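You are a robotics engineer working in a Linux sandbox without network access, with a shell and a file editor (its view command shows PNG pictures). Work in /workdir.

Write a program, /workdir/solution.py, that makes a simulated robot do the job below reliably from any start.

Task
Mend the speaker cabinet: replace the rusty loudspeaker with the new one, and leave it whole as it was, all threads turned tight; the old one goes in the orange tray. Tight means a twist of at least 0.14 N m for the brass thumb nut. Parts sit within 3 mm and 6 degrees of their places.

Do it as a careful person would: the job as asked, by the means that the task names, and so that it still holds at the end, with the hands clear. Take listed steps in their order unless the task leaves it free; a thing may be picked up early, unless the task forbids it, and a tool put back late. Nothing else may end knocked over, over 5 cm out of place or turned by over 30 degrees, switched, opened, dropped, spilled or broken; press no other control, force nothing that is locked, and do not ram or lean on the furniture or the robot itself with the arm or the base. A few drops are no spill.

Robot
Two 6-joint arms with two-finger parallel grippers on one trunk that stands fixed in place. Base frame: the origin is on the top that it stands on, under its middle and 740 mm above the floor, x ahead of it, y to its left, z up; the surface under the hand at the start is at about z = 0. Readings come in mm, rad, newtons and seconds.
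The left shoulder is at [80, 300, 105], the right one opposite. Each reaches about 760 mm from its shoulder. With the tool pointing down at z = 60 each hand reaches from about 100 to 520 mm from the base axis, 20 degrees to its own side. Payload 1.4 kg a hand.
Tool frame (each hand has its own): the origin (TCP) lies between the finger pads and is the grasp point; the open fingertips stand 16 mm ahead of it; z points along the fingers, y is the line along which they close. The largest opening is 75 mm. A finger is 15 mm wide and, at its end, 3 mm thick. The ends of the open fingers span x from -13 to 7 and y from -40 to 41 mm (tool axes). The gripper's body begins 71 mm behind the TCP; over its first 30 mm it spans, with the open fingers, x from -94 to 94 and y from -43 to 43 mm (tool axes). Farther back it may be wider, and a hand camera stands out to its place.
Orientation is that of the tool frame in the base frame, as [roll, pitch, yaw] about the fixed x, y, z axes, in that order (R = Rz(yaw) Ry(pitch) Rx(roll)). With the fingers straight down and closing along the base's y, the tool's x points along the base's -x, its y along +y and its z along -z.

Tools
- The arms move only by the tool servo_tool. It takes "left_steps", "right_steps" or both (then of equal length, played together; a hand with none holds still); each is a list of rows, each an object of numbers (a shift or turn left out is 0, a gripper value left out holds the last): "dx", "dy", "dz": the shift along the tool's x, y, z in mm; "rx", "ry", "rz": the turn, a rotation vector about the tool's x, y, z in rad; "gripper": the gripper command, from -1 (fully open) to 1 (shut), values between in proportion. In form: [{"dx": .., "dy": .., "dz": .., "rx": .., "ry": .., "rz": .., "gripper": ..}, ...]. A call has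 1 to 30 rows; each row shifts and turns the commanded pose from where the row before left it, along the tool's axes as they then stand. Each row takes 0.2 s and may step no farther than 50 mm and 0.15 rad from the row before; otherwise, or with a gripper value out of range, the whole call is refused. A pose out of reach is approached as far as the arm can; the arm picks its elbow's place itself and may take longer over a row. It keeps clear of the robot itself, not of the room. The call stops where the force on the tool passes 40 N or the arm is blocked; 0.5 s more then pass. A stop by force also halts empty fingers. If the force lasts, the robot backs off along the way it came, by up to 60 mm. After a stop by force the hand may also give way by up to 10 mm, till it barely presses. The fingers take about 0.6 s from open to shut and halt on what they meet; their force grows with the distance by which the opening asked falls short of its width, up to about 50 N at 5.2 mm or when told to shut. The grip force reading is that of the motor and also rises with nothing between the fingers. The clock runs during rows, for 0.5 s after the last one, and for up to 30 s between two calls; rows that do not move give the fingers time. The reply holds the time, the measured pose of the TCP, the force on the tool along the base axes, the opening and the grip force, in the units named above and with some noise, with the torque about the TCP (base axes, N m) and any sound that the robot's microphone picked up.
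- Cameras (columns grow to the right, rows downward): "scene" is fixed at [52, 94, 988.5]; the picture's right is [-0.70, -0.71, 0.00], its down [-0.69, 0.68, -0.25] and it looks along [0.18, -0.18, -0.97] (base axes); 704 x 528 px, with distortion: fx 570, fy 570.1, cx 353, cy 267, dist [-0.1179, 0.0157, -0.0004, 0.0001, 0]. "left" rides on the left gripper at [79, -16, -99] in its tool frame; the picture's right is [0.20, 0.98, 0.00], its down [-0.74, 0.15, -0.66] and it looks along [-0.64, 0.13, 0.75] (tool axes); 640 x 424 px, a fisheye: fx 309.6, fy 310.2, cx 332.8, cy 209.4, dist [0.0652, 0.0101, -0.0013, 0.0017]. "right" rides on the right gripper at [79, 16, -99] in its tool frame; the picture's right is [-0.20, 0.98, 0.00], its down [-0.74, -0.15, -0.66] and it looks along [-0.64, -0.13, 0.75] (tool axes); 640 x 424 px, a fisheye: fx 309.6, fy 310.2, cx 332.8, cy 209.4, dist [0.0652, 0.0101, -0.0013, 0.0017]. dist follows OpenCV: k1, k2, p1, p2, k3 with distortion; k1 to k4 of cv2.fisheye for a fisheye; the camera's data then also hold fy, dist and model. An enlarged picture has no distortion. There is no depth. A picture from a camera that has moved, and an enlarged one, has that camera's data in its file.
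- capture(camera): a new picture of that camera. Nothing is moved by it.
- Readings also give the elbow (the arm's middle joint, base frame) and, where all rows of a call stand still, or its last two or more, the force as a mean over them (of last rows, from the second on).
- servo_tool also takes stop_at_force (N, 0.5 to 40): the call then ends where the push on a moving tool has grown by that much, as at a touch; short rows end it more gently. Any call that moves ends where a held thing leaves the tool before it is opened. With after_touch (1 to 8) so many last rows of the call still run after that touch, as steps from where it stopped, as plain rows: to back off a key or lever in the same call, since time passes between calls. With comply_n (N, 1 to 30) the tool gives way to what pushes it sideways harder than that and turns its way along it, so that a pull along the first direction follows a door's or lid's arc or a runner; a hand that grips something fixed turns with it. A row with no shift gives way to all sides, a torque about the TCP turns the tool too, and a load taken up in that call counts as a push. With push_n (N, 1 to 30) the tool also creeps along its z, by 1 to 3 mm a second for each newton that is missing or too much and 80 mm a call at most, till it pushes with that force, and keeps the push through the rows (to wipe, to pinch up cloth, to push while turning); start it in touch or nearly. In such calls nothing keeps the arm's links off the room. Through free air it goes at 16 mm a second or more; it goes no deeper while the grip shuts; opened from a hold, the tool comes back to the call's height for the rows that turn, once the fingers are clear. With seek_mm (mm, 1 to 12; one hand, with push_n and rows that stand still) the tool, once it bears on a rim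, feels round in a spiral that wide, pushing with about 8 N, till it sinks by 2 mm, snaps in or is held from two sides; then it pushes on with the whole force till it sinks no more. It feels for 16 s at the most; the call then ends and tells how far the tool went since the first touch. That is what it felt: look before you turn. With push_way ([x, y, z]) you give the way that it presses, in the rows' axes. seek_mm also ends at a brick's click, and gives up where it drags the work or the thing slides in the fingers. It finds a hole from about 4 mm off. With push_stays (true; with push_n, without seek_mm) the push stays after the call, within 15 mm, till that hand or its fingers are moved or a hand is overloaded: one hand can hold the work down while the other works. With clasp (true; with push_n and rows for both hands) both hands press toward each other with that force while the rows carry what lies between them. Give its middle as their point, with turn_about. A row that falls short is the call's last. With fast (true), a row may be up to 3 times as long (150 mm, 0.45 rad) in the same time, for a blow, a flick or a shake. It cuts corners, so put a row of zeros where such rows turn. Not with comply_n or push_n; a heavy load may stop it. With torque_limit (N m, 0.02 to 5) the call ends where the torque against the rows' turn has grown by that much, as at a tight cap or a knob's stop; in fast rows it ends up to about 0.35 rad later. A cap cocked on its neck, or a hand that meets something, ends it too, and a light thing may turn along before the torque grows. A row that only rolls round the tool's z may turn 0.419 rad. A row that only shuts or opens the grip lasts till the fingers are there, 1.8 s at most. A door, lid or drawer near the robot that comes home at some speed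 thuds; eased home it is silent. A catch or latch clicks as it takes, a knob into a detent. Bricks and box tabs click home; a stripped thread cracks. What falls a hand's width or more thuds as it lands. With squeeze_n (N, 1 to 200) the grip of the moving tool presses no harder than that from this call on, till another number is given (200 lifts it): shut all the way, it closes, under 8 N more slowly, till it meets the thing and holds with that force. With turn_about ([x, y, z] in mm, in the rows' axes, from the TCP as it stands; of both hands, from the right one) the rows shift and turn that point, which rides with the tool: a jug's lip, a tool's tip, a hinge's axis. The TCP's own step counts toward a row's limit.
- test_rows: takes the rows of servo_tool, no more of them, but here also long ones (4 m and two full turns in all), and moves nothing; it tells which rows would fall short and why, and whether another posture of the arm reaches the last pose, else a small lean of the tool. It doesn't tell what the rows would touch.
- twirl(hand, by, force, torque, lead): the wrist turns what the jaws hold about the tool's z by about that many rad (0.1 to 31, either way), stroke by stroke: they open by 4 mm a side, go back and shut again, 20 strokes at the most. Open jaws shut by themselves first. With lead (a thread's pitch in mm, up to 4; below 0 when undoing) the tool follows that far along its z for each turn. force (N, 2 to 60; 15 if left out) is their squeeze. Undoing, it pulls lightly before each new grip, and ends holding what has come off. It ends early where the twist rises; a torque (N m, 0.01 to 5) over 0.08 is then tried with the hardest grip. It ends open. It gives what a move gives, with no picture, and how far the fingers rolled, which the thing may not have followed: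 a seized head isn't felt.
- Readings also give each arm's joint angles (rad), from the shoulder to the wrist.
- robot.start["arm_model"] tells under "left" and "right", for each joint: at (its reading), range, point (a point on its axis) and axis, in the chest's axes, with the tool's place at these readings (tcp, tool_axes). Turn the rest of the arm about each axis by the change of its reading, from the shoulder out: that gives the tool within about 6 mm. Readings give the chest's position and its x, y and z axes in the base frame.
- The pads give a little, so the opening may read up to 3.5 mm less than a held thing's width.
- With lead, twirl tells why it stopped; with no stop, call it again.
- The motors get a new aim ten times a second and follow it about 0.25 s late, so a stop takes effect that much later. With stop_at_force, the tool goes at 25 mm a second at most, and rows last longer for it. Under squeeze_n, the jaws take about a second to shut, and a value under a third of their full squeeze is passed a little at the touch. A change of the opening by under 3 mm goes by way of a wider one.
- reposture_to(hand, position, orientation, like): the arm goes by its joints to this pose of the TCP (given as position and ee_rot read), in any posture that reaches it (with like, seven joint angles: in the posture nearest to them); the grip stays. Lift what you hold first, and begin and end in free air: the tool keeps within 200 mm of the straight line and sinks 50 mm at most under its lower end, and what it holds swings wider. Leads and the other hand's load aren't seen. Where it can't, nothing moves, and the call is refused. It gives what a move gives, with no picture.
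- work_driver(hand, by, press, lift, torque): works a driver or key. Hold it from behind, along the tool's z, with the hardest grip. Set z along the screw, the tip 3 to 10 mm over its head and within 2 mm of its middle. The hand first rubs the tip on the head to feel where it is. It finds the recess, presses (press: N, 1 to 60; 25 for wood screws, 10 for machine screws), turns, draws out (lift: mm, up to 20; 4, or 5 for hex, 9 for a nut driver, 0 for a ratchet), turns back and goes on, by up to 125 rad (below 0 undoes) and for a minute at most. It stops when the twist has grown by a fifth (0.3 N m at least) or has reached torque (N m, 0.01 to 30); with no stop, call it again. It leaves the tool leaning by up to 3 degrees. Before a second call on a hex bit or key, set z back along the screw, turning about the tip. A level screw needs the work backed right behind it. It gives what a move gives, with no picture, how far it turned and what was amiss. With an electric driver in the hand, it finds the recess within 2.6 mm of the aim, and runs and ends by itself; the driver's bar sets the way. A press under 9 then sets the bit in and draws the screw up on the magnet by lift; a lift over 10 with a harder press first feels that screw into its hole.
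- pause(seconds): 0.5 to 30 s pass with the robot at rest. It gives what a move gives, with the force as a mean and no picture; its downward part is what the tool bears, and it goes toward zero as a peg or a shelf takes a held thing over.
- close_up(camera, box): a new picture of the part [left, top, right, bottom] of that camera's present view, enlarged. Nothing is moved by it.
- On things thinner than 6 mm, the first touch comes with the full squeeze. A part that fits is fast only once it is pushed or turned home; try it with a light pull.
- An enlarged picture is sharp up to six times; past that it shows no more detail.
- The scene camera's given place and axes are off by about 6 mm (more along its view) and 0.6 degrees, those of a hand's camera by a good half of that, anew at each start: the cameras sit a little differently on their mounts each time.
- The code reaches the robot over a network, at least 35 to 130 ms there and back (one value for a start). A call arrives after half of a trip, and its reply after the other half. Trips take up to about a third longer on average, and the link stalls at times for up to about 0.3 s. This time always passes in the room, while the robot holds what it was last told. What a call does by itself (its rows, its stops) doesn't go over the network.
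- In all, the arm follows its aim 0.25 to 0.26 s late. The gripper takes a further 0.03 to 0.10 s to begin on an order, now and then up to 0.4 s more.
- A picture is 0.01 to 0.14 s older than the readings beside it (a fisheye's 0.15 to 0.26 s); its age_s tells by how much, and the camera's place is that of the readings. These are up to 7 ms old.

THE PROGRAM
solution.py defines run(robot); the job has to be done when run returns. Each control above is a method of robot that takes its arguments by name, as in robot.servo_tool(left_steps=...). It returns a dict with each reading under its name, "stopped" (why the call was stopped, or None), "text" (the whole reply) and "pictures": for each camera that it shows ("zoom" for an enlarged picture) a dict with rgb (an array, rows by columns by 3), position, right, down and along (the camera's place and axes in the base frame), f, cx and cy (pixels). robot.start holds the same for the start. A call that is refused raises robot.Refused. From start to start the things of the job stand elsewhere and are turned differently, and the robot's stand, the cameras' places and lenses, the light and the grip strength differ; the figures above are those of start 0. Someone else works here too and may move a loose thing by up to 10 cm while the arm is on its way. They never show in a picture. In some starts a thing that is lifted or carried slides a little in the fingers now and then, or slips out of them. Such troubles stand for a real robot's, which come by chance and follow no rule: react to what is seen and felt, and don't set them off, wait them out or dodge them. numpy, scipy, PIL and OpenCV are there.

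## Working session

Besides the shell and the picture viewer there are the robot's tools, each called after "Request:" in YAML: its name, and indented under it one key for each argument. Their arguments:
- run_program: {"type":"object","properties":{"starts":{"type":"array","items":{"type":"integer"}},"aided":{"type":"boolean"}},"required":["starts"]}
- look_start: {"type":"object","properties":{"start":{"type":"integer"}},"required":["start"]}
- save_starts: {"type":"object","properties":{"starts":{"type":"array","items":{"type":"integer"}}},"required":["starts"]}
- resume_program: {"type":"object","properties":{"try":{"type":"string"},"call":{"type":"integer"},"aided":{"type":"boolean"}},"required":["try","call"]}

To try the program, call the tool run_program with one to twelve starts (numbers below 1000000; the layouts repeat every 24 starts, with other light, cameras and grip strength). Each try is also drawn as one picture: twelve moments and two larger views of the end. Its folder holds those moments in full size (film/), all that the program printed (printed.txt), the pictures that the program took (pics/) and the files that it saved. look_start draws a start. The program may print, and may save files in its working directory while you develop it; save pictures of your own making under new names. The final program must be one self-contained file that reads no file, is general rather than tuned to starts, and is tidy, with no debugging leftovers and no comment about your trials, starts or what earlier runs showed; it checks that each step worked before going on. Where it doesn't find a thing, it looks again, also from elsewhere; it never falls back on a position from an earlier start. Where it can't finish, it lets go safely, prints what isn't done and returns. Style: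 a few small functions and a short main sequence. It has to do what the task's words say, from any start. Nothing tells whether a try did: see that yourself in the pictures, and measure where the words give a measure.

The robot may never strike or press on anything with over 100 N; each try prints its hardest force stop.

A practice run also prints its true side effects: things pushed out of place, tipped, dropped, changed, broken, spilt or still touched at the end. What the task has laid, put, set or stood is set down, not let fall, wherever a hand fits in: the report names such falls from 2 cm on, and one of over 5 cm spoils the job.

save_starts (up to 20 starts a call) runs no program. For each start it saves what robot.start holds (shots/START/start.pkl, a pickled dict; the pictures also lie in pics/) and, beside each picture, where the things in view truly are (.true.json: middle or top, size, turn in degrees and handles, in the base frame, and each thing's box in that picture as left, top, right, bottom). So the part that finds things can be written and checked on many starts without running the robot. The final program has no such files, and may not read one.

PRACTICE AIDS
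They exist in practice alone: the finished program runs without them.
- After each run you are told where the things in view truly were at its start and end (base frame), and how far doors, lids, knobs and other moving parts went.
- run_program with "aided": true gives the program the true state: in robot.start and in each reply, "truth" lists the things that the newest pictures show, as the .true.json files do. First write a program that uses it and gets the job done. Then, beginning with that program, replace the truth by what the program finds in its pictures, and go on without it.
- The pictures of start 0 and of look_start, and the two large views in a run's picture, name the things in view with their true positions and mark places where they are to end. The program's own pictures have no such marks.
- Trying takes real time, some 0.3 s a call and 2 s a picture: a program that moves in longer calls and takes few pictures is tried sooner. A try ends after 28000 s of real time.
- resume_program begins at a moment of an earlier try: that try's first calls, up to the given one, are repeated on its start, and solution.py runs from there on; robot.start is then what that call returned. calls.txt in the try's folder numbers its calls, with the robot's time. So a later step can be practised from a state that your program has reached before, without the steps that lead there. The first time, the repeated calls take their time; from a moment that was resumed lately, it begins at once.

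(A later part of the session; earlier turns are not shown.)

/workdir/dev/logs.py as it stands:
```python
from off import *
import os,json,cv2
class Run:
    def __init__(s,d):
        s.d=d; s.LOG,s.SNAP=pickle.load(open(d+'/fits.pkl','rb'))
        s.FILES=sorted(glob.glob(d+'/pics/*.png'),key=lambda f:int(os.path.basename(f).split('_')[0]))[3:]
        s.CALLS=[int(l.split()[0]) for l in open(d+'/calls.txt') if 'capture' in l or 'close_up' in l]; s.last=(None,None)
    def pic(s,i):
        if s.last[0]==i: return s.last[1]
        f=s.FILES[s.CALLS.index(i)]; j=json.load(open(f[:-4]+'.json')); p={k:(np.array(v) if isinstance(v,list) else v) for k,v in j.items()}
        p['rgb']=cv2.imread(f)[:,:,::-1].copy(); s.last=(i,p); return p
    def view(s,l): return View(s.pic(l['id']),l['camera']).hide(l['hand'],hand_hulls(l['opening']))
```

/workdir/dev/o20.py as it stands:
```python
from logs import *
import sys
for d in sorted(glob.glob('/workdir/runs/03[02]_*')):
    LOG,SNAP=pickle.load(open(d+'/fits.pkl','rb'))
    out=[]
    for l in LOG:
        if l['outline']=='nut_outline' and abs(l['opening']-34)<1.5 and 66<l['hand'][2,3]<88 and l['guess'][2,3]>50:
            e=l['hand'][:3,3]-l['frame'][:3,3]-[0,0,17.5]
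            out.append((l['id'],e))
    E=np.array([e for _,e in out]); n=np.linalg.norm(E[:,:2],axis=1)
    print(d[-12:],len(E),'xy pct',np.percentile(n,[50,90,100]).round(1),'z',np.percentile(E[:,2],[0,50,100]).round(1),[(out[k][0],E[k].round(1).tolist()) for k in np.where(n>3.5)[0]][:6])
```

```bash
cd /workdir; grep "!\|\* \| end \|Error\|? " runs/037_*/trace.txt | cut -c1-200; grep tighten runs/037_*/trace.txt | awk '{print $1,$5, $(NF-2),$(NF-1),$NF}'; cd dev; sed -i 's/03\[02\]_/03[7]_/; s/17.5/19/; s/66<l/66<l/; s/<88/<92/' o20.py; python3 o20.py
```

```text
runs/037_start124/trace.txt: 650.6  568   ! line_up the hand doesn't get to the cabinet
runs/037_start124/trace.txt: 650.6  568  ! put the hand doesn't get to the cabinet
runs/037_start124/trace.txt:1072.4  929  end fmax 15.61569723067145 real 1589 cpu 29
runs/037_start125/trace.txt:1064.5  846  end fmax 18.192855740647204 real 1506 cpu 26
runs/037_start126/trace.txt:1042.6  896  end fmax 15.116547224812946 real 1425 cpu 26
runs/037_start127/trace.txt:   0.0    1    * ['head pan, tilt: [-0.572, 1.089]'] [3.1, 0.1, 1.3]
runs/037_start127/trace.txt:   2.4    4    * ['head pan, tilt: [-0.572, 1.089]'] [0.7, 1.3, 1.3]
runs/037_start127/trace.txt:   5.0    7    * ['head pan, tilt: [-0.572, 1.089]'] [-1.6, -1.2, -1.1]
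runs/037_start127/trace.txt:   7.1   10    * ['head pan, tilt: [-0.572, 1.089]'] [0.0, 0.1, 0.9]
runs/037_start127/trace.txt:  11.1   12    * ['head pan, tilt: [-0.572, 1.089]'] [0.7, -1.0, 0.6]
runs/037_start127/trace.txt:  13.9   14    * ['head pan, tilt: [-0.572, 1.089]'] [0.3, -0.7, 0.7]
runs/037_start127/trace.txt:  16.2   16    * ['head pan, tilt: [-0.572, 1.089]'] [1.8, 0.6, 0.6]
runs/037_start127/trace.txt:  19.4   18    * ['head pan, tilt: [-0.572, 1.089]'] [1.1, -0.4, 0.4]
runs/037_start127/trace.txt:  24.9   20    * ['head pan, tilt: [-0.572, 1.089]'] [-0.8, -0.5, 0.1]
runs/037_start127/trace.txt:  28.3   22    * ['head pan, tilt: [-0.572, 1.089]'] [-1.1, -0.5, 1.1]
runs/037_start127/trace.txt:  30.1   23    * ['head pan, tilt: [-0.572, 1.089]'] [-0.9, -0.8, -0.4]
runs/037_start127/trace.txt:  31.0   24     * ['head pan, tilt: [-0.572, 1.089]'] [-2.2, 0.2, -2.0]
runs/037_start127/trace.txt:  32.4   26     * ['head pan, tilt: [-0.572, 1.089]'] [-1.3, 1.9, -2.1]
runs/037_start127/trace.txt:  35.3   28    * ['head pan, tilt: [-0.572, 1.089]'] [-1.8, 2.6, -1.5]
runs/037_start127/trace.txt:  36.1   29    * ['head pan, tilt: [-0.572, 1.089]'] [-1.0, 2.5, -1.0]
runs/037_start127/trace.txt:  37.1   30     * ['head pan, tilt: [-0.572, 1.089]'] [0.3, 1.0, -0.1]
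runs/037_start127/trace.txt:  39.7   32     * ['head pan, tilt: [-0.572, 1.089]'] [0.3, 0.4, -0.3]
runs/037_start127/trace.txt:  42.3   34     * ['head pan, tilt: [-0.572, 1.089]'] [1.7, 1.7, 0.4]
runs/037_start127/trace.txt:  46.1   36     * ['head pan, tilt: [-0.572, 1.089]'] [-0.1, -0.5, 0.8]
runs/037_start127/trace.txt:  48.3   38   * ['head pan, tilt: [-0.572, 1.089]'] [0.4, -0.7, 0.8]
runs/037_start127/trace.txt:  49.1   39   * ['head pan, tilt: [-0.572, 1.089]'] [-0.1, -0.3, 0.6]
runs/037_start127/trace.txt:  50.1   40    * ['head pan, tilt: [-0.572, 1.089]'] [1.2, -0.2, 0.5]
runs/037_start127/trace.txt:  52.5   42   * ['head pan, tilt: [-0.572, 1.089]'] [-1.6, -0.2, -0.4]
runs/037_start127/trace.txt:  53.8   43    * ['head pan, tilt: [-0.572, 1.089]'] [2.7, 0.5, 0.5]
runs/037_start127/trace.txt:  57.0   44    * ['head pan, tilt: [-0.572, 1.089]'] [-0.6, -0.1, 0.5]
runs/037_start127/trace.txt:  57.8   46   * ['head pan, tilt: [-0.572, 1.089]'] [-0.1, 0.0, 0.8]
runs/037_start127/trace.txt:  59.3   48   * ['head pan, tilt: [-0.572, 1.089]'] [0.9, -1.1, 1.2]
runs/037_start127/trace.txt:  60.1   49   * ['head pan, tilt: [-0.572, 1.089]'] [1.5, -0.6, 0.1]
runs/037_start127/trace.txt:  61.5   50   * ['head pan, tilt: [-0.572, 1.089]'] [4.8, -3.0, -4.8]
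runs/037_start127/trace.txt:  64.0   51   * ['head pan, tilt: [-0.572, 1.089]'] [0.3, -0.3, 0.3]
runs/037_start127/trace.txt:  65.6   52   * ['head pan, tilt: [-0.572, 1.089]'] [2.1, -1.2, 0.6]
runs/037_start127/trace.txt:  68.0   54   * ['head pan, tilt: [-0.572, 1.089]'] [1.6, -0.2, 1.0]
runs/037_start127/trace.txt:  68.8   55   * ['head pan, tilt: [-0.572, 1.089]'] [1.7, -0.1, 0.2]
runs/037_start127/trace.txt:  69.6   56   * ['head pan, tilt: [-0.572, 1.089]'] [-2.0, -0.5, -1.6]
runs/037_start127/trace.txt:  70.3   57   * ['head pan, tilt: [-0.572, 1.089]'] [1.5, -0.6, 1.2]
runs/037_start127/trace.txt:  71.9   58   * ['head pan, tilt: [-0.572, 1.089]'] [1.3, -0.5, -1.6]
runs/037_start127/trace.txt:  74.5   59   * ['head pan, tilt: [-0.572, 1.089]'] [-0.9, -0.9, 0.0]
runs/037_start127/trace.txt:  75.6   60   * ['head pan, tilt: [-0.572, 1.089]'] [-0.2, -0.1, 0.4]
runs/037_start127/trace.txt:  78.0   62   * ['head pan, tilt: [-0.572, 1.089]'] [1.1, 0.1, 1.2]
runs/037_start127/trace.txt:  78.8   63   * ['head pan, tilt: [-0.572, 1.089]'] [-0.8, -1.0, 0.1]
runs/037_start127/trace.txt:  79.6   64   * ['head pan, tilt: [-0.572, 1.089]'] [0.0, 0.6, -1.8]
runs/037_start127/trace.txt:  80.4   65   * ['head pan, tilt: [-0.572, 1.089]'] [-1.9, 1.3, -0.7]
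runs/037_start127/trace.txt:  81.1   66   * ['head pan, tilt: [-0.572, 1.089]'] [1.9, -0.6, 1.4]
runs/037_start127/trace.txt:  82.7   67   * ['head pan, tilt: [-0.572, 1.089]'] [2.5, -0.6, -5.4]
runs/037_start127/trace.txt:  85.2   68   * ['head pan, tilt: [-0.572, 1.089]'] [-0.2, 0.7, -0.3]
runs/037_start127/trace.txt:  86.8   69   * ['head pan, tilt: [-0.572, 1.089]'] [2.5, -0.2, 1.3]
runs/037_start127/trace.txt:  89.2   71   * ['head pan, tilt: [-0.572, 1.089]'] [-0.3, -1.3, 1.1]
runs/037_start127/trace.txt:  90.0   72   * ['head pan, tilt: [-0.572, 1.089]'] [-1.4, -0.3, 0.3]
runs/037_start127/trace.txt:  90.8   73   * ['head pan, tilt: [-0.572, 1.089]'] [0.9, -0.1, 0.9]
runs/037_start127/trace.txt:  91.5   74   * ['head pan, tilt: [-0.572, 1.089]'] [2.5, 0.2, 0.2]
runs/037_start127/trace.txt:  93.1   75   * ['head pan, tilt: [-0.572, 1.089]'] [1.8, -1.3, -1.2]
runs/037_start127/trace.txt:  95.7   76   * ['head pan, tilt: [-0.572, 1.089]'] [-0.4, 0.8, -1.4]
runs/037_start127/trace.txt:  96.8   77   * ['head pan, tilt: [-0.572, 1.089]'] [2.2, 0.0, 0.6]
runs/037_start127/trace.txt:  99.2   79   * ['head pan, tilt: [-0.572, 1.089]'] [1.9, -1.3, 0.0]
runs/037_start127/trace.txt: 100.0   80   * ['head pan, tilt: [-0.572, 1.089]'] [-0.4, 0.3, 1.1]
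runs/037_start127/trace.txt: 100.8   81   * ['head pan, tilt: [-0.572, 1.089]'] [-1.3, -0.4, -0.7]
runs/037_start127/trace.txt: 102.3   82   * ['head pan, tilt: [-0.572, 1.089]'] [4.2, -1.8, -4.7]
runs/037_start127/trace.txt: 104.9   83   * ['head pan, tilt: [-0.572, 1.089]'] [-0.3, -0.1, -0.7]
runs/037_start127/trace.txt: 106.5   84   * ['head pan, tilt: [-0.572, 1.089]'] [3.1, -0.3, 1.3]
runs/037_start127/trace.txt: 108.8   86   * ['head pan, tilt: [-0.572, 1.089]'] [0.0, 0.0, 1.0]
runs/037_start127/trace.txt: 109.7   87   * ['head pan, tilt: [-0.572, 1.089]'] [1.5, 0.3, 1.2]
runs/037_start127/trace.txt: 110.4   88   * ['head pan, tilt: [-0.572, 1.089]'] [3.1, -1.6, 0.6]
runs/037_start127/trace.txt: 112.0   89   * ['head pan, tilt: [-0.572, 1.089]'] [3.0, -2.1, -8.3]
runs/037_start127/trace.txt: 114.5   90   * ['head pan, tilt: [-0.572, 1.089]'] [-0.4, -0.6, -1.0]
runs/037_start127/trace.txt: 115.7   91   * ['head pan, tilt: [-0.572, 1.089]'] [0.7, -0.5, 1.0]
runs/037_start127/trace.txt: 118.1   93   * ['head pan, tilt: [-0.572, 1.089]'] [0.7, -0.3, 1.3]
runs/037_start127/trace.txt: 118.9   94   * ['head pan, tilt: [-0.572, 1.089]'] [-0.3, -0.2, -0.3]
runs/037_start127/trace.txt: 119.7   95   * ['head pan, tilt: [-0.572, 1.089]'] [-0.5, -0.5, 1.0]
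runs/037_start127/trace.txt: 120.4   96   * ['head pan, tilt: [-0.572, 1.089]'] [-0.6, -0.1, -1.2]
runs/037_start127/trace.txt: 121.2   97   * ['head pan, tilt: [-0.572, 1.089]'] [1.1, 1.1, 2.9]
runs/037_start127/trace.txt: 122.7   98   * ['head pan, tilt: [-0.572, 1.089]'] [4.1, -2.0, -5.8]
runs/037_start127/trace.txt: 125.3   99   * ['head pan, tilt: [-0.572, 1.089]'] [0.3, -0.3, -0.7]
runs/037_start127/trace.txt: 126.9  100   * ['head pan, tilt: [-0.572, 1.089]'] [1.6, 0.9, 1.0]
runs/037_start127/trace.txt: 129.3  102   * ['head pan, tilt: [-0.572, 1.089]'] [1.4, -0.2, 0.2]
runs/037_start127/trace.txt: 130.2  103   * ['head pan, tilt: [-0.572, 1.089]'] [1.7, 0.0, 2.0]
runs/037_start127/trace.txt: 130.9  104   * ['head pan, tilt: [-0.572, 1.089]'] [2.2, 0.1, 0.6]
runs/037_start127/trace.txt: 132.4  105   * ['head pan, tilt: [-0.572, 1.089]'] [1.6, -1.5, -7.8]
runs/037_start127/trace.txt: 135.0  106   * ['head pan, tilt: [-0.572, 1.089]'] [-0.4, 0.6, 0.9]
runs/037_start127/trace.txt: 136.6  107   * ['head pan, tilt: [-0.572, 1.089]'] [1.7, 0.1, 1.4]
runs/037_start127/trace.txt: 139.0  109   * ['head pan, tilt: [-0.572, 1.089]'] [1.3, 0.2, 1.6]
runs/037_start127/trace.txt: 139.8  110   * ['head pan, tilt: [-0.572, 1.089]'] [-2.7, 0.1, -1.2]
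runs/037_start127/trace.txt: 140.6  111   * ['head pan, tilt: [-0.572, 1.089]'] [1.8, -0.1, 1.8]
runs/037_start127/trace.txt: 141.3  112   * ['head pan, tilt: [-0.572, 1.089]'] [-1.7, -0.2, 0.0]
runs/037_start127/trace.txt: 142.7  113   * ['head pan, tilt: [-0.572, 1.089]'] [2.3, -0.9, -1.4]
runs/037_start127/trace.txt: 145.2  114   * ['head pan, tilt: [-0.572, 1.089]'] [-0.5, -1.5, -1.3]
runs/037_start127/trace.txt: 146.4  115   * ['head pan, tilt: [-0.572, 1.089]'] [2.5, -0.5, 0.5]
runs/037_start127/trace.txt: 149.0  117   * ['head pan, tilt: [-0.572, 1.089]'] [-2.0, 0.3, -0.8]
runs/037_start127/trace.txt: 149.8  118   * ['head pan, tilt: [-0.572, 1.089]'] [2.1, 0.3, 0.6]
runs/037_start127/trace.txt: 150.6  119   * ['head pan, tilt: [-0.572, 1.089]'] [-2.3, 0.5, 0.0]
runs/037_start127/trace.txt: 152.1  120   * ['head pan, tilt: [-0.572, 1.089]'] [3.8, -1.9, -4.0]
runs/037_start127/trace.txt: 154.7  121   * ['head pan, tilt: [-0.572, 1.089]'] [-1.0, 0.0, 0.2]
runs/037_start127/trace.txt: 156.3  122   * ['head pan, tilt: [-0.572, 1.089]'] [2.3, -0.5, 1.4]
runs/037_start127/trace.txt: 158.6  124   * ['head pan, tilt: [-0.572, 1.089]'] [2.4, -0.4, 1.8]
runs/037_start127/trace.txt: 159.5  125   * ['head pan, tilt: [-0.572, 1.089]'] [-0.9, 1.5, -1.2]
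runs/037_start127/trace.txt: 160.2  126   * ['head pan, tilt: [-0.572, 1.089]'] [-3.0, 1.2, 0.0]
runs/037_start127/trace.txt: 161.8  127   * ['head pan, tilt: [-0.572, 1.089]'] [4.0, -1.7, -4.3]
runs/037_start127/trace.txt: 164.6  128   * ['head pan, tilt: [-0.572, 1.089]'] [-0.1, 0.4, -1.3]
runs/037_start127/trace.txt: 165.7  129   * ['head pan, tilt: [-0.572, 1.089]'] [3.4, 0.1, 1.0]
runs/037_start127/trace.txt: 168.1  131   * ['head pan, tilt: [-0.572, 1.089]'] [0.8, 0.2, -0.1]
runs/037_start127/trace.txt: 168.9  132   * ['head pan, tilt: [-0.572, 1.089]'] [-1.3, 0.7, -0.1]
runs/037_start127/trace.txt: 169.7  133   * ['head pan, tilt: [-0.572, 1.089]'] [-1.7, 1.7, -0.6]
runs/037_start127/trace.txt: 170.4  134   * ['head pan, tilt: [-0.572, 1.089]'] [-1.6, 1.3, -0.4]
runs/037_start127/trace.txt: 172.0  135   * ['head pan, tilt: [-0.572, 1.089]'] [-2.1, -1.5, -4.8]
runs/037_start127/trace.txt: 174.6  136   * ['head pan, tilt: [-0.572, 1.089]'] [-0.1, -0.5, -0.9]
runs/037_start127/trace.txt: 176.1  137   * ['head pan, tilt: [-0.572, 1.089]'] [1.9, 0.7, 0.6]
runs/037_start127/trace.txt: 178.5  139   * ['head pan, tilt: [-0.572, 1.089]'] [2.9, -1.7, 1.6]
runs/037_start127/trace.txt: 179.3  140   * ['head pan, tilt: [-0.572, 1.089]'] [-1.4, -0.3, 0.4]
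runs/037_start127/trace.txt: 180.1  141   * ['head pan, tilt: [-0.572, 1.089]'] [-0.7, -0.4, -0.6]
runs/037_start127/trace.txt: 180.8  142   * ['head pan, tilt: [-0.572, 1.089]'] [0.9, 1.2, 0.6]
runs/037_start127/trace.txt: 181.6  143   * ['head pan, tilt: [-0.572, 1.089]'] [-1.1, 0.2, 1.0]
runs/037_start127/trace.txt: 182.9  144   * ['head pan, tilt: [-0.572, 1.089]'] [4.1, 0.3, -4.0]
runs/037_start127/trace.txt: 185.5  145   * ['head pan, tilt: [-0.572, 1.089]'] [-0.1, 0.1, -1.3]
runs/037_start127/trace.txt: 186.7  146   * ['head pan, tilt: [-0.572, 1.089]'] [2.8, -0.1, 0.9]
runs/037_start127/trace.txt: 189.2  148   * ['head pan, tilt: [-0.572, 1.089]'] [-0.1, -0.3, 2.2]
runs/037_start127/trace.txt: 190.1  149   * ['head pan, tilt: [-0.572, 1.089]'] [-0.5, 0.3, -0.4]
runs/037_start127/trace.txt: 190.8  150   * ['head pan, tilt: [-0.572, 1.089]'] [0.6, -0.8, 0.0]
runs/037_start127/trace.txt: 192.4  151   * ['head pan, tilt: [-0.572, 1.089]'] [1.3, 0.0, -0.3]
runs/037_start127/trace.txt: 195.0  152   * ['head pan, tilt: [-0.572, 1.089]'] [2.5, 0.3, -0.1]
runs/037_start127/trace.txt: 196.1  153   * ['head pan, tilt: [-0.572, 1.089]'] [-0.3, 0.0, 0.3]
runs/037_start127/trace.txt: 198.6  155   * ['head pan, tilt: [-0.572, 1.089]'] [0.2, -0.1, 1.2]
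runs/037_start127/trace.txt: 199.5  156   * ['head pan, tilt: [-0.572, 1.089]'] [2.3, -0.2, 1.5]
runs/037_start127/trace.txt: 200.2  157   * ['head pan, tilt: [-0.572, 1.089]'] [1.3, -0.4, 0.5]
runs/037_start127/trace.txt: 201.0  158   * ['head pan, tilt: [-0.572, 1.089]'] [1.5, -1.1, 0.8]
runs/037_start127/trace.txt: 202.5  159   * ['head pan, tilt: [-0.572, 1.089]'] [0.1, -0.7, -0.4]
runs/037_start127/trace.txt: 205.1  160   * ['head pan, tilt: [-0.572, 1.089]'] [1.1, 0.3, -0.3]
runs/037_start127/trace.txt: 206.2  161   * ['head pan, tilt: [-0.572, 1.089]'] [1.9, -0.4, 0.1]
runs/037_start127/trace.txt: 208.8  163   * ['head pan, tilt: [-0.572, 1.089]'] [2.9, -0.5, 1.1]
runs/037_start127/trace.txt: 209.7  164   * ['head pan, tilt: [-0.572, 1.089]'] [-0.3, 1.6, 1.0]
runs/037_start127/trace.txt: 210.5  165   * ['head pan, tilt: [-0.572, 1.089]'] [-2.8, 0.2, -1.6]
runs/037_start127/trace.txt: 211.2  166   * ['head pan, tilt: [-0.572, 1.089]'] [-0.2, -0.5, -0.2]
runs/037_start127/trace.txt: 212.8  167   * ['head pan, tilt: [-0.572, 1.089]'] [3.7, -0.2, 1.7]
runs/037_start127/trace.txt: 215.4  168   * ['head pan, tilt: [-0.572, 1.089]'] [-1.6, -0.6, -0.4]
runs/037_start127/trace.txt: 216.6  169   * ['head pan, tilt: [-0.572, 1.089]'] [2.6, -0.1, 1.5]
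runs/037_start127/trace.txt: 219.0  171   * ['head pan, tilt: [-0.572, 1.089]'] [-0.2, 0.8, 0.9]
runs/037_start127/trace.txt: 219.9  172   * ['head pan, tilt: [-0.572, 1.089]'] [-1.0, 2.0, 0.2]
runs/037_start127/trace.txt: 220.7  173   * ['head pan, tilt: [-0.572, 1.089]'] [1.9, 0.1, 0.8]
runs/037_start127/trace.txt: 221.4  174   * ['head pan, tilt: [-0.572, 1.089]'] [0.4, 0.3, -0.3]
runs/037_start127/trace.txt: 222.8  175   * ['head pan, tilt: [-0.572, 1.089]'] [1.5, -0.4, 0.1]
runs/037_start127/trace.txt: 225.4  176  * ['head pan, tilt: [-0.572, 1.089]'] [0.1, -0.5, 0.0]
runs/037_start127/trace.txt: 226.5  177   * ['head pan, tilt: [-0.572, 1.089]'] [-0.6, -0.7, -1.2]
runs/037_start127/trace.txt: 227.5  178   * ['head pan, tilt: [-0.572, 1.089]'] [-0.2, 0.1, 0.4]
runs/037_start127/trace.txt: 228.8  179    * ['head pan, tilt: [-0.572, 1.089]'] [-0.6, 0.3, -1.1]
runs/037_start127/trace.txt: 232.1  184   * ['head pan, tilt: [-0.572, 1.089]'] [-0.4, 0.2, -1.4]
runs/037_start127/trace.txt: 234.4  185    * ['head pan, tilt: [-0.572, 1.089]'] [-1.7, -0.2, -1.4]
runs/037_start127/trace.txt: 235.7  187    * ['head pan, tilt: [-0.572, 1.089]'] [-0.9, 0.4, -1.7]
runs/037_start127/trace.txt: 236.6  189    * ['head pan, tilt: [-0.572, 1.089]'] [1.5, 0.8, 1.4]
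runs/037_start127/trace.txt: 238.0  191   * ['head pan, tilt: [-0.572, 1.089]'] [0.0, 0.7, 0.2]
runs/037_start127/trace.txt: 239.7  192   * ['head pan, tilt: [-0.572, 1.089]'] [-0.6, 0.6, -1.7]
runs/037_start127/trace.txt: 240.8  194   * ['head pan, tilt: [-0.572, 1.089]'] [0.2, 0.0, -1.5]
runs/037_start127/trace.txt: 242.8  196   * ['head pan, tilt: [-0.572, 1.089]'] [-0.2, -0.5, -1.4]
< truncated lines 157-599 >
...an, tilt: [-0.572, 1.089]'] [-0.3, -0.1, -1.7]
runs/037_start127/trace.txt: 886.9  825    * ['head pan, tilt: [-0.572, 1.089]'] [-2.4, 1.5, -0.8]
runs/037_start127/trace.txt: 889.6  828    * ['head pan, tilt: [-0.572, 1.089]'] [1.4, 0.7, 0.2]
runs/037_start127/trace.txt: 890.8  830    * ['head pan, tilt: [-0.572, 1.089]'] [2.3, 0.1, 1.0]
runs/037_start127/trace.txt: 891.8  832   * ['head pan, tilt: [-0.572, 1.089]'] [0.0, 0.5, 1.5]
runs/037_start127/trace.txt: 892.8  833   * ['head pan, tilt: [-0.572, 1.089]'] [0.9, -1.0, 1.1]
runs/037_start127/trace.txt: 893.8  834   * ['head pan, tilt: [-0.572, 1.089]'] [1.0, -1.1, 0.2]
runs/037_start127/trace.txt: 894.5  835   * ['head pan, tilt: [-0.572, 1.089]'] [3.7, -0.5, 6.7]
runs/037_start127/trace.txt: 895.5  836   * ['head pan, tilt: [-0.572, 1.089]'] [0.8, -0.2, 16.1]
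runs/037_start127/trace.txt: 896.4  838    * ['head pan, tilt: [-0.572, 1.089]'] [-0.3, 0.5, 13.2]
runs/037_start127/trace.txt: 897.3  839    * ['head pan, tilt: [-0.572, 1.089]'] [-1.0, 1.9, 11.0]
runs/037_start127/trace.txt: 898.0  840    * ['head pan, tilt: [-0.572, 1.089]'] [-1.3, 2.3, 7.8]
runs/037_start127/trace.txt: 898.8  841    * ['head pan, tilt: [-0.572, 1.089]'] [-1.6, 1.0, 2.9]
runs/037_start127/trace.txt: 899.5  842    * ['head pan, tilt: [-0.572, 1.089]'] [0.0, -0.5, 0.4]
runs/037_start127/trace.txt: 900.7  843    * ['head pan, tilt: [-0.572, 1.089]'] [0.5, -0.3, -1.9]
runs/037_start127/trace.txt: 901.8  846   * ['head pan, tilt: [-0.572, 1.089]'] [-0.5, 0.3, -1.3]
runs/037_start127/trace.txt: 903.0  847    * ['head pan, tilt: [-0.572, 1.089]'] [2.0, -1.4, 0.3]
runs/037_start127/trace.txt: 906.4  848    * ['head pan, tilt: [-0.572, 1.089]'] [3.3, 0.0, 0.8]
runs/037_start127/trace.txt: 907.1  850    * ['head pan, tilt: [-0.572, 1.089]'] [-1.9, 1.8, -0.7]
runs/037_start127/trace.txt: 908.0  852   * ['head pan, tilt: [-0.572, 1.089]'] [-0.3, 0.0, 1.5]
runs/037_start127/trace.txt: 909.4  854   * ['head pan, tilt: [-0.572, 1.089]'] [-0.4, -1.0, 1.7]
runs/037_start127/trace.txt: 910.3  855   * ['head pan, tilt: [-0.572, 1.089]'] [-0.6, -1.2, 0.6]
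runs/037_start127/trace.txt: 911.8  856   * ['head pan, tilt: [-0.572, 1.089]'] [-2.2, -0.8, 7.4]
runs/037_start127/trace.txt: 914.9  857   * ['head pan, tilt: [-0.572, 1.089]'] [-0.3, -0.1, 0.4]
runs/037_start127/trace.txt: 916.5  858   * ['head pan, tilt: [-0.572, 1.089]'] [2.7, -1.0, 1.5]
runs/037_start127/trace.txt: 918.8  860   * ['head pan, tilt: [-0.572, 1.089]'] [2.5, -1.3, -0.1]
runs/037_start127/trace.txt: 919.7  861   * ['head pan, tilt: [-0.572, 1.089]'] [2.3, 0.0, 1.1]
runs/037_start127/trace.txt: 920.5  862   * ['head pan, tilt: [-0.572, 1.089]'] [0.0, 0.7, 0.9]
runs/037_start127/trace.txt: 922.0  863   * ['head pan, tilt: [-0.572, 1.089]'] [1.2, -1.9, 1.2]
runs/037_start127/trace.txt: 925.0  864   * ['head pan, tilt: [-0.572, 1.089]'] [-0.4, -0.1, 0.4]
runs/037_start127/trace.txt: 926.1  865   * ['head pan, tilt: [-0.572, 1.089]'] [1.8, -2.1, 1.3]
runs/037_start127/trace.txt: 928.5  867   * ['head pan, tilt: [-0.572, 1.089]'] [-0.6, -0.2, 1.3]
runs/037_start127/trace.txt: 929.3  868   * ['head pan, tilt: [-0.572, 1.089]'] [1.7, -0.5, 1.8]
runs/037_start127/trace.txt: 930.1  869   * ['head pan, tilt: [-0.572, 1.089]'] [-2.8, -0.1, -1.3]
runs/037_start127/trace.txt: 930.9  870   * ['head pan, tilt: [-0.572, 1.089]'] [2.5, -1.0, 0.6]
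runs/037_start127/trace.txt: 932.4  871   * ['head pan, tilt: [-0.572, 1.089]'] [-2.6, 0.4, 3.7]
runs/037_start127/trace.txt: 935.6  872   * ['head pan, tilt: [-0.572, 1.089]'] [-0.9, 0.8, 1.8]
runs/037_start127/trace.txt: 936.7  873   * ['head pan, tilt: [-0.572, 1.089]'] [2.7, -0.2, 1.2]
runs/037_start127/trace.txt: 939.1  875   * ['head pan, tilt: [-0.572, 1.089]'] [0.8, -0.1, 0.5]
runs/037_start127/trace.txt: 940.0  876   * ['head pan, tilt: [-0.572, 1.089]'] [-2.0, 1.3, -0.6]
runs/037_start127/trace.txt: 940.8  877   * ['head pan, tilt: [-0.572, 1.089]'] [0.2, 1.0, 0.6]
runs/037_start127/trace.txt: 942.4  878   * ['head pan, tilt: [-0.572, 1.089]'] [-1.1, -1.5, 2.9]
runs/037_start127/trace.txt: 945.7  879   * ['head pan, tilt: [-0.572, 1.089]'] [2.1, -1.7, 0.8]
runs/037_start127/trace.txt: 946.9  880   * ['head pan, tilt: [-0.572, 1.089]'] [3.1, -0.3, 0.6]
runs/037_start127/trace.txt: 949.2  882   * ['head pan, tilt: [-0.572, 1.089]'] [-0.4, 0.3, 1.9]
runs/037_start127/trace.txt: 950.1  883   * ['head pan, tilt: [-0.572, 1.089]'] [1.5, -0.5, 1.2]
runs/037_start127/trace.txt: 950.8  884   * ['head pan, tilt: [-0.572, 1.089]'] [-0.7, 0.5, -1.6]
runs/037_start127/trace.txt: 951.6  885   * ['head pan, tilt: [-0.572, 1.089]'] [1.4, 0.1, 1.0]
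runs/037_start127/trace.txt: 953.1  886   * ['head pan, tilt: [-0.572, 1.089]'] [-2.2, 0.9, -0.5]
runs/037_start127/trace.txt: 955.8  887   * ['head pan, tilt: [-0.572, 1.089]'] [2.2, -0.9, 0.3]
runs/037_start127/trace.txt: 957.0  888   * ['head pan, tilt: [-0.572, 1.089]'] [3.4, -1.7, 1.0]
runs/037_start127/trace.txt: 959.3  890   * ['head pan, tilt: [-0.572, 1.089]'] [-0.3, -0.1, -0.5]
runs/037_start127/trace.txt: 960.3  891   * ['head pan, tilt: [-0.572, 1.089]'] [-2.8, 0.3, -0.6]
runs/037_start127/trace.txt: 961.0  892   * ['head pan, tilt: [-0.572, 1.089]'] [-1.1, -1.2, 1.2]
runs/037_start127/trace.txt: 961.8  893   * ['head pan, tilt: [-0.572, 1.089]'] [-0.2, 0.8, 0.1]
runs/037_start127/trace.txt: 963.3  894   * ['head pan, tilt: [-0.572, 1.089]'] [2.0, -2.3, 5.5]
runs/037_start127/trace.txt: 966.3  895   * ['head pan, tilt: [-0.572, 1.089]'] [-0.5, 0.2, 0.4]
runs/037_start127/trace.txt: 968.1  896   * ['head pan, tilt: [-0.572, 1.089]'] [2.6, -1.5, 1.2]
runs/037_start127/trace.txt: 970.4  898   * ['head pan, tilt: [-0.572, 1.089]'] [0.6, -0.5, 1.8]
runs/037_start127/trace.txt: 971.3  899   * ['head pan, tilt: [-0.572, 1.089]'] [-0.6, 0.5, 0.4]
runs/037_start127/trace.txt: 972.0  900   * ['head pan, tilt: [-0.572, 1.089]'] [-2.4, -0.8, -0.7]
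runs/037_start127/trace.txt: 972.8  901   * ['head pan, tilt: [-0.572, 1.089]'] [1.5, -0.3, 2.1]
runs/037_start127/trace.txt: 974.5  902   * ['head pan, tilt: [-0.572, 1.089]'] [0.5, -2.5, 5.4]
runs/037_start127/trace.txt: 978.0  903   * ['head pan, tilt: [-0.572, 1.089]'] [-0.6, -0.3, 0.5]
runs/037_start127/trace.txt: 979.6  904   * ['head pan, tilt: [-0.572, 1.089]'] [-3.0, -0.5, -1.2]
runs/037_start127/trace.txt: 982.2  906   * ['head pan, tilt: [-0.572, 1.089]'] [0.6, 0.1, 0.7]
runs/037_start127/trace.txt: 983.1  907   * ['head pan, tilt: [-0.572, 1.089]'] [-2.8, 2.4, -0.9]
runs/037_start127/trace.txt: 983.9  908   * ['head pan, tilt: [-0.572, 1.089]'] [2.6, -0.4, 2.1]
runs/037_start127/trace.txt: 985.4  909   * ['head pan, tilt: [-0.572, 1.089]'] [1.8, -3.3, 4.9]
runs/037_start127/trace.txt: 988.1  910   * ['head pan, tilt: [-0.572, 1.089]'] [-0.7, 0.0, 0.0]
runs/037_start127/trace.txt: 989.7  911   * ['head pan, tilt: [-0.572, 1.089]'] [1.3, -1.6, 1.4]
runs/037_start127/trace.txt: 992.0  913   * ['head pan, tilt: [-0.572, 1.089]'] [3.5, -1.2, 0.8]
runs/037_start127/trace.txt: 992.9  914   * ['head pan, tilt: [-0.572, 1.089]'] [-2.4, 0.6, 0.4]
runs/037_start127/trace.txt: 993.7  915   * ['head pan, tilt: [-0.572, 1.089]'] [-2.7, 0.3, -0.6]
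runs/037_start127/trace.txt: 994.4  916   * ['head pan, tilt: [-0.572, 1.089]'] [-3.0, 1.5, 0.2]
runs/037_start127/trace.txt: 996.0  917   * ['head pan, tilt: [-0.572, 1.089]'] [0.9, -2.3, 5.8]
runs/037_start127/trace.txt: 998.6  918   * ['head pan, tilt: [-0.572, 1.089]'] [-0.3, -0.7, -1.1]
runs/037_start127/trace.txt:1000.1  919   * ['head pan, tilt: [-0.572, 1.089]'] [0.2, 0.1, -1.0]
runs/037_start127/trace.txt:1002.5  921   * ['head pan, tilt: [-0.572, 1.089]'] [2.7, -1.0, 0.0]
runs/037_start127/trace.txt:1003.4  922   * ['head pan, tilt: [-0.572, 1.089]'] [-1.2, 1.0, -0.4]
runs/037_start127/trace.txt:1004.1  923   * ['head pan, tilt: [-0.572, 1.089]'] [-2.5, 0.6, -0.8]
runs/037_start127/trace.txt:1005.7  924   * ['head pan, tilt: [-0.572, 1.089]'] [1.5, -2.2, 4.5]
runs/037_start127/trace.txt:1009.0  925   * ['head pan, tilt: [-0.572, 1.089]'] [0.4, 0.0, 1.1]
runs/037_start127/trace.txt:1010.4  926   * ['head pan, tilt: [-0.572, 1.089]'] [-0.5, 0.1, 0.2]
runs/037_start127/trace.txt:1012.8  928   * ['head pan, tilt: [-0.572, 1.089]'] [0.6, 0.5, -0.7]
runs/037_start127/trace.txt:1013.6  929   * ['head pan, tilt: [-0.572, 1.089]'] [2.7, -1.4, 0.9]
runs/037_start127/trace.txt:1015.2  930   * ['head pan, tilt: [-0.572, 1.089]'] [1.8, -1.7, 3.4]
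runs/037_start127/trace.txt:1018.7  931   * ['head pan, tilt: [-0.572, 1.089]'] [0.5, 0.8, 1.0]
runs/037_start127/trace.txt:1020.3  932   * ['head pan, tilt: [-0.572, 1.089]'] [0.5, -0.1, 0.5]
runs/037_start127/trace.txt:1022.7  934   * ['head pan, tilt: [-0.572, 1.089]'] [1.0, -0.4, 1.1]
runs/037_start127/trace.txt:1023.5  935   * ['head pan, tilt: [-0.572, 1.089]'] [-2.3, 0.6, -0.5]
runs/037_start127/trace.txt:1024.3  936   * ['head pan, tilt: [-0.572, 1.089]'] [0.0, -0.4, 0.4]
runs/037_start127/trace.txt:1025.8  937   * ['head pan, tilt: [-0.572, 1.089]'] [2.4, -2.0, 0.0]
runs/037_start127/trace.txt:1028.4  938   * ['head pan, tilt: [-0.572, 1.089]'] [-0.5, 0.5, -1.0]
runs/037_start127/trace.txt:1029.5  939   * ['head pan, tilt: [-0.572, 1.089]'] [2.9, -1.9, 0.9]
runs/037_start127/trace.txt:1031.9  941   * ['head pan, tilt: [-0.572, 1.089]'] [3.2, -1.5, 0.8]
runs/037_start127/trace.txt:1032.7  942   * ['head pan, tilt: [-0.572, 1.089]'] [-0.6, -0.5, 0.0]
runs/037_start127/trace.txt:1033.5  943   * ['head pan, tilt: [-0.572, 1.089]'] [-0.7, 0.5, -0.6]
runs/037_start127/trace.txt:1035.0  944   * ['head pan, tilt: [-0.572, 1.089]'] [1.9, -2.2, 4.4]
runs/037_start127/trace.txt:1038.0  945   * ['head pan, tilt: [-0.572, 1.089]'] [-0.1, 1.0, -0.4]
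runs/037_start127/trace.txt:1039.6  946   * ['head pan, tilt: [-0.572, 1.089]'] [2.1, -1.4, 0.6]
runs/037_start127/trace.txt:1042.0  948   * ['head pan, tilt: [-0.572, 1.089]'] [0.6, -0.2, 1.1]
runs/037_start127/trace.txt:1042.8  949   * ['head pan, tilt: [-0.572, 1.089]'] [-0.3, -0.7, 0.5]
runs/037_start127/trace.txt:1044.5  950   * ['head pan, tilt: [-0.572, 1.089]', 'stopped in row 7 (right hand): the torque grew by the amount asked; the commanded pose is now the measured one'] [-2.0,
runs/037_start127/trace.txt:1046.8  951   * ['head pan, tilt: [-0.572, 1.089]'] [-0.2, 0.3, 0.0]
runs/037_start127/trace.txt:1047.8  952   * ['head pan, tilt: [-0.572, 1.089]'] [2.5, -1.5, 0.3]
runs/037_start127/trace.txt:1049.9  954   * ['head pan, tilt: [-0.572, 1.089]'] [1.2, -1.5, 1.4]
runs/037_start127/trace.txt:1050.7  955   * ['head pan, tilt: [-0.572, 1.089]'] [-0.7, -0.6, 0.7]
runs/037_start127/trace.txt:1052.0  956  * ['head pan, tilt: [-0.572, 1.089]'] [-3.5, -1.2, -0.3]
runs/037_start127/trace.txt:1052.8  957  * ['head pan, tilt: [-0.572, 1.089]'] [0.1, 0.7, 1.6]
runs/037_start127/trace.txt:1053.7  958  * ['head pan, tilt: [-0.572, 1.089]'] [-2.3, 0.9, -0.3]
runs/037_start127/trace.txt:1054.4  959  * ['head pan, tilt: [-0.572, 1.089]'] [-3.8, -0.7, -0.2]
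runs/037_start127/trace.txt:1055.2  960  * ['head pan, tilt: [-0.572, 1.089]'] [-2.3, -0.6, 0.3]
runs/037_start127/trace.txt:1055.9  961  * ['head pan, tilt: [-0.572, 1.089]'] [1.9, -1.3, 2.7]
runs/037_start127/trace.txt:1056.7  962  * ['head pan, tilt: [-0.572, 1.089]'] [0.1, 0.0, -0.1]
runs/037_start127/trace.txt:1057.8  963  * ['head pan, tilt: [-0.572, 1.089]'] [0.0, 0.6, -0.5]
runs/037_start127/trace.txt:1059.0  964   * ['head pan, tilt: [-0.572, 1.089]'] [-0.5, -0.7, -2.1]
runs/037_start127/trace.txt:1063.7  964  end fmax 21.440382459275302 real 1542 cpu 26
runs/037_start128/trace.txt: 671.9  632   ! line_up the hand doesn't get to the cabinet
runs/037_start128/trace.txt: 671.9  632  ! put the hand doesn't get to the cabinet
runs/037_start128/trace.txt:1017.1  921  end fmax 19.633135256499408 real 1463 cpu 28
runs/037_start129/trace.txt:1090.0  891  end fmax 15.74102919125684 real 1555 cpu 27
runs/037_start130/trace.txt:1109.3  890  end fmax 20.71931466048045 real 1505 cpu 26
runs/037_start131/trace.txt:1079.8  882  end fmax 17.95828499606797 real 1475 cpu 26
runs/037_start132/trace.txt:1095.5  908  end fmax 18.5 real 1492 cpu 25
runs/037_start133/trace.txt:1042.2  890  end fmax 19.88064385275286 real 1424 cpu 25
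runs/037_start134/trace.txt:1082.4  935  end fmax 15.398701243936127 real 1495 cpu 26
runs/037_start135/trace.txt:1073.7  914  end fmax 19.235384061671343 real 1497 cpu 26
runs/037_start124/trace.txt: 0.055 0.34, 0.33, 0.36]
runs/037_start124/trace.txt:1066.4 [0.18, 0.25, 0.34, 0.32]
runs/037_start125/trace.txt: 0.06 0.33, 0.29, 0.31]
runs/037_start125/trace.txt:1057.5 [0.3, [0.3, 0.27, 0.35]
runs/037_start126/trace.txt: 0.05 0.25, 0.35, 0.28]
runs/037_start126/trace.txt:1036.1 [0.11, 0.25, 0.31, 0.39]
runs/037_start127/trace.txt: 0.05 0.24, 0.26, 0.42]
runs/037_start127/trace.txt:1056.7 [0.22, 0.29, 0.26, 0.36]
runs/037_start128/trace.txt: 0.055 0.28, 0.3, 0.43]
runs/037_start128/trace.txt:1010.6 [0.21, 0.24, 0.37, 0.33]
runs/037_start129/trace.txt: 0.06 0.25, 0.34, 0.32]
runs/037_start129/trace.txt:1083.2 [0.11, 0.25, 0.38, 0.35]
runs/037_start130/trace.txt: 0.07 0.26, 0.33, 0.38]
runs/037_start130/trace.txt:1102.3 [0.21, 0.26, 0.39, 0.34]
runs/037_start131/trace.txt: 0.05 0.33, 0.26, 0.28]
runs/037_start131/trace.txt:1073.5 [0.22, 0.25, 0.3, 0.39]
runs/037_start132/trace.txt: 0.04 0.3, 0.26, 0.3]
runs/037_start132/trace.txt:1089.2 [0.15, 0.24, 0.33, 0.42]
runs/037_start133/trace.txt: 0.07 0.29, 0.39, 0.36]
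runs/037_start133/trace.txt:1035.9 [0.16, 0.23, 0.34, 0.38]
runs/037_start134/trace.txt: 0.06 0.32, 0.27, 0.39]
runs/037_start134/trace.txt:1076.3 [0.17, 0.27, 0.32, 0.42]
runs/037_start135/trace.txt: 0.05 0.3, 0.33, 0.4]
runs/037_start135/trace.txt:1067.6 [0.16, 0.28, 0.34, 0.31]
037_start124 70 xy pct [1.4 2.3 3.2] z [-2.2  3.6  6.5] []
037_start125 74 xy pct [1.5 2.2 3.2] z [-3.1  3.6  6.9] []
037_start126 74 xy pct [1.8 3.4 4.7] z [-2.5  3.6  6.4] [(233, [2.7, -3.1, 3.5]), (247, [2.9, -2.5, 3.8]), (254, [4.1, -2.1, 2.7]), (289, [4.3, -1.8, 3.3]), (310, [3.2, -1.8, 3.8]), (324, [3.1, -2.0, 2.5])]
037_start127 76 xy pct [1.9 3.1 4.6] z [-2.4  3.7  6.5] [(770, [3.2, 2.5, 2.6]), (920, [3.4, -3.1, 3.3]), (940, [4.1, -1.8, 4.4])]
037_start128 78 xy pct [1.2 2.5 3.8] z [-3.2  3.6  7.9] [(55, [-1.8, 3.3, 1.4])]
037_start129 72 xy pct [1.4 2.6 3.4] z [-1.9  3.6  6.6] []
037_start130 82 xy pct [1.3 2.6 3.8] z [-2.5  3.4  6.3] [(53, [-3.5, 0.6, 4.9]), (254, [-3.0, -1.8, 3.5]), (296, [-1.8, -3.3, 3.5])]
037_start131 70 xy pct [1.4 2.6 3.7] z [-2.   3.8  8.3] [(281, [-2.9, -2.3, 4.6])]
037_start132 74 xy pct [1.4 2.8 3.4] z [-2.2  3.8  6.1] []
037_start133 72 xy pct [1.4 2.6 6.3] z [-2.1  3.7  6.7] [(53, [-6.2, -0.4, 4.2]), (802, [3.1, 1.8, 3.7])]
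037_start134 74 xy pct [1.3 2.5 4.6] z [-2.1  3.8  7.2] [(230, [2.0, -4.1, 2.7]), (251, [2.4, -2.5, 3.1])]
037_start135 70 xy pct [1.5 2.8 4.1] z [-2.5  3.6  6.1] [(243, [1.8, -3.7, 3.6]), (314, [1.1, -3.6, 3.3])]
```

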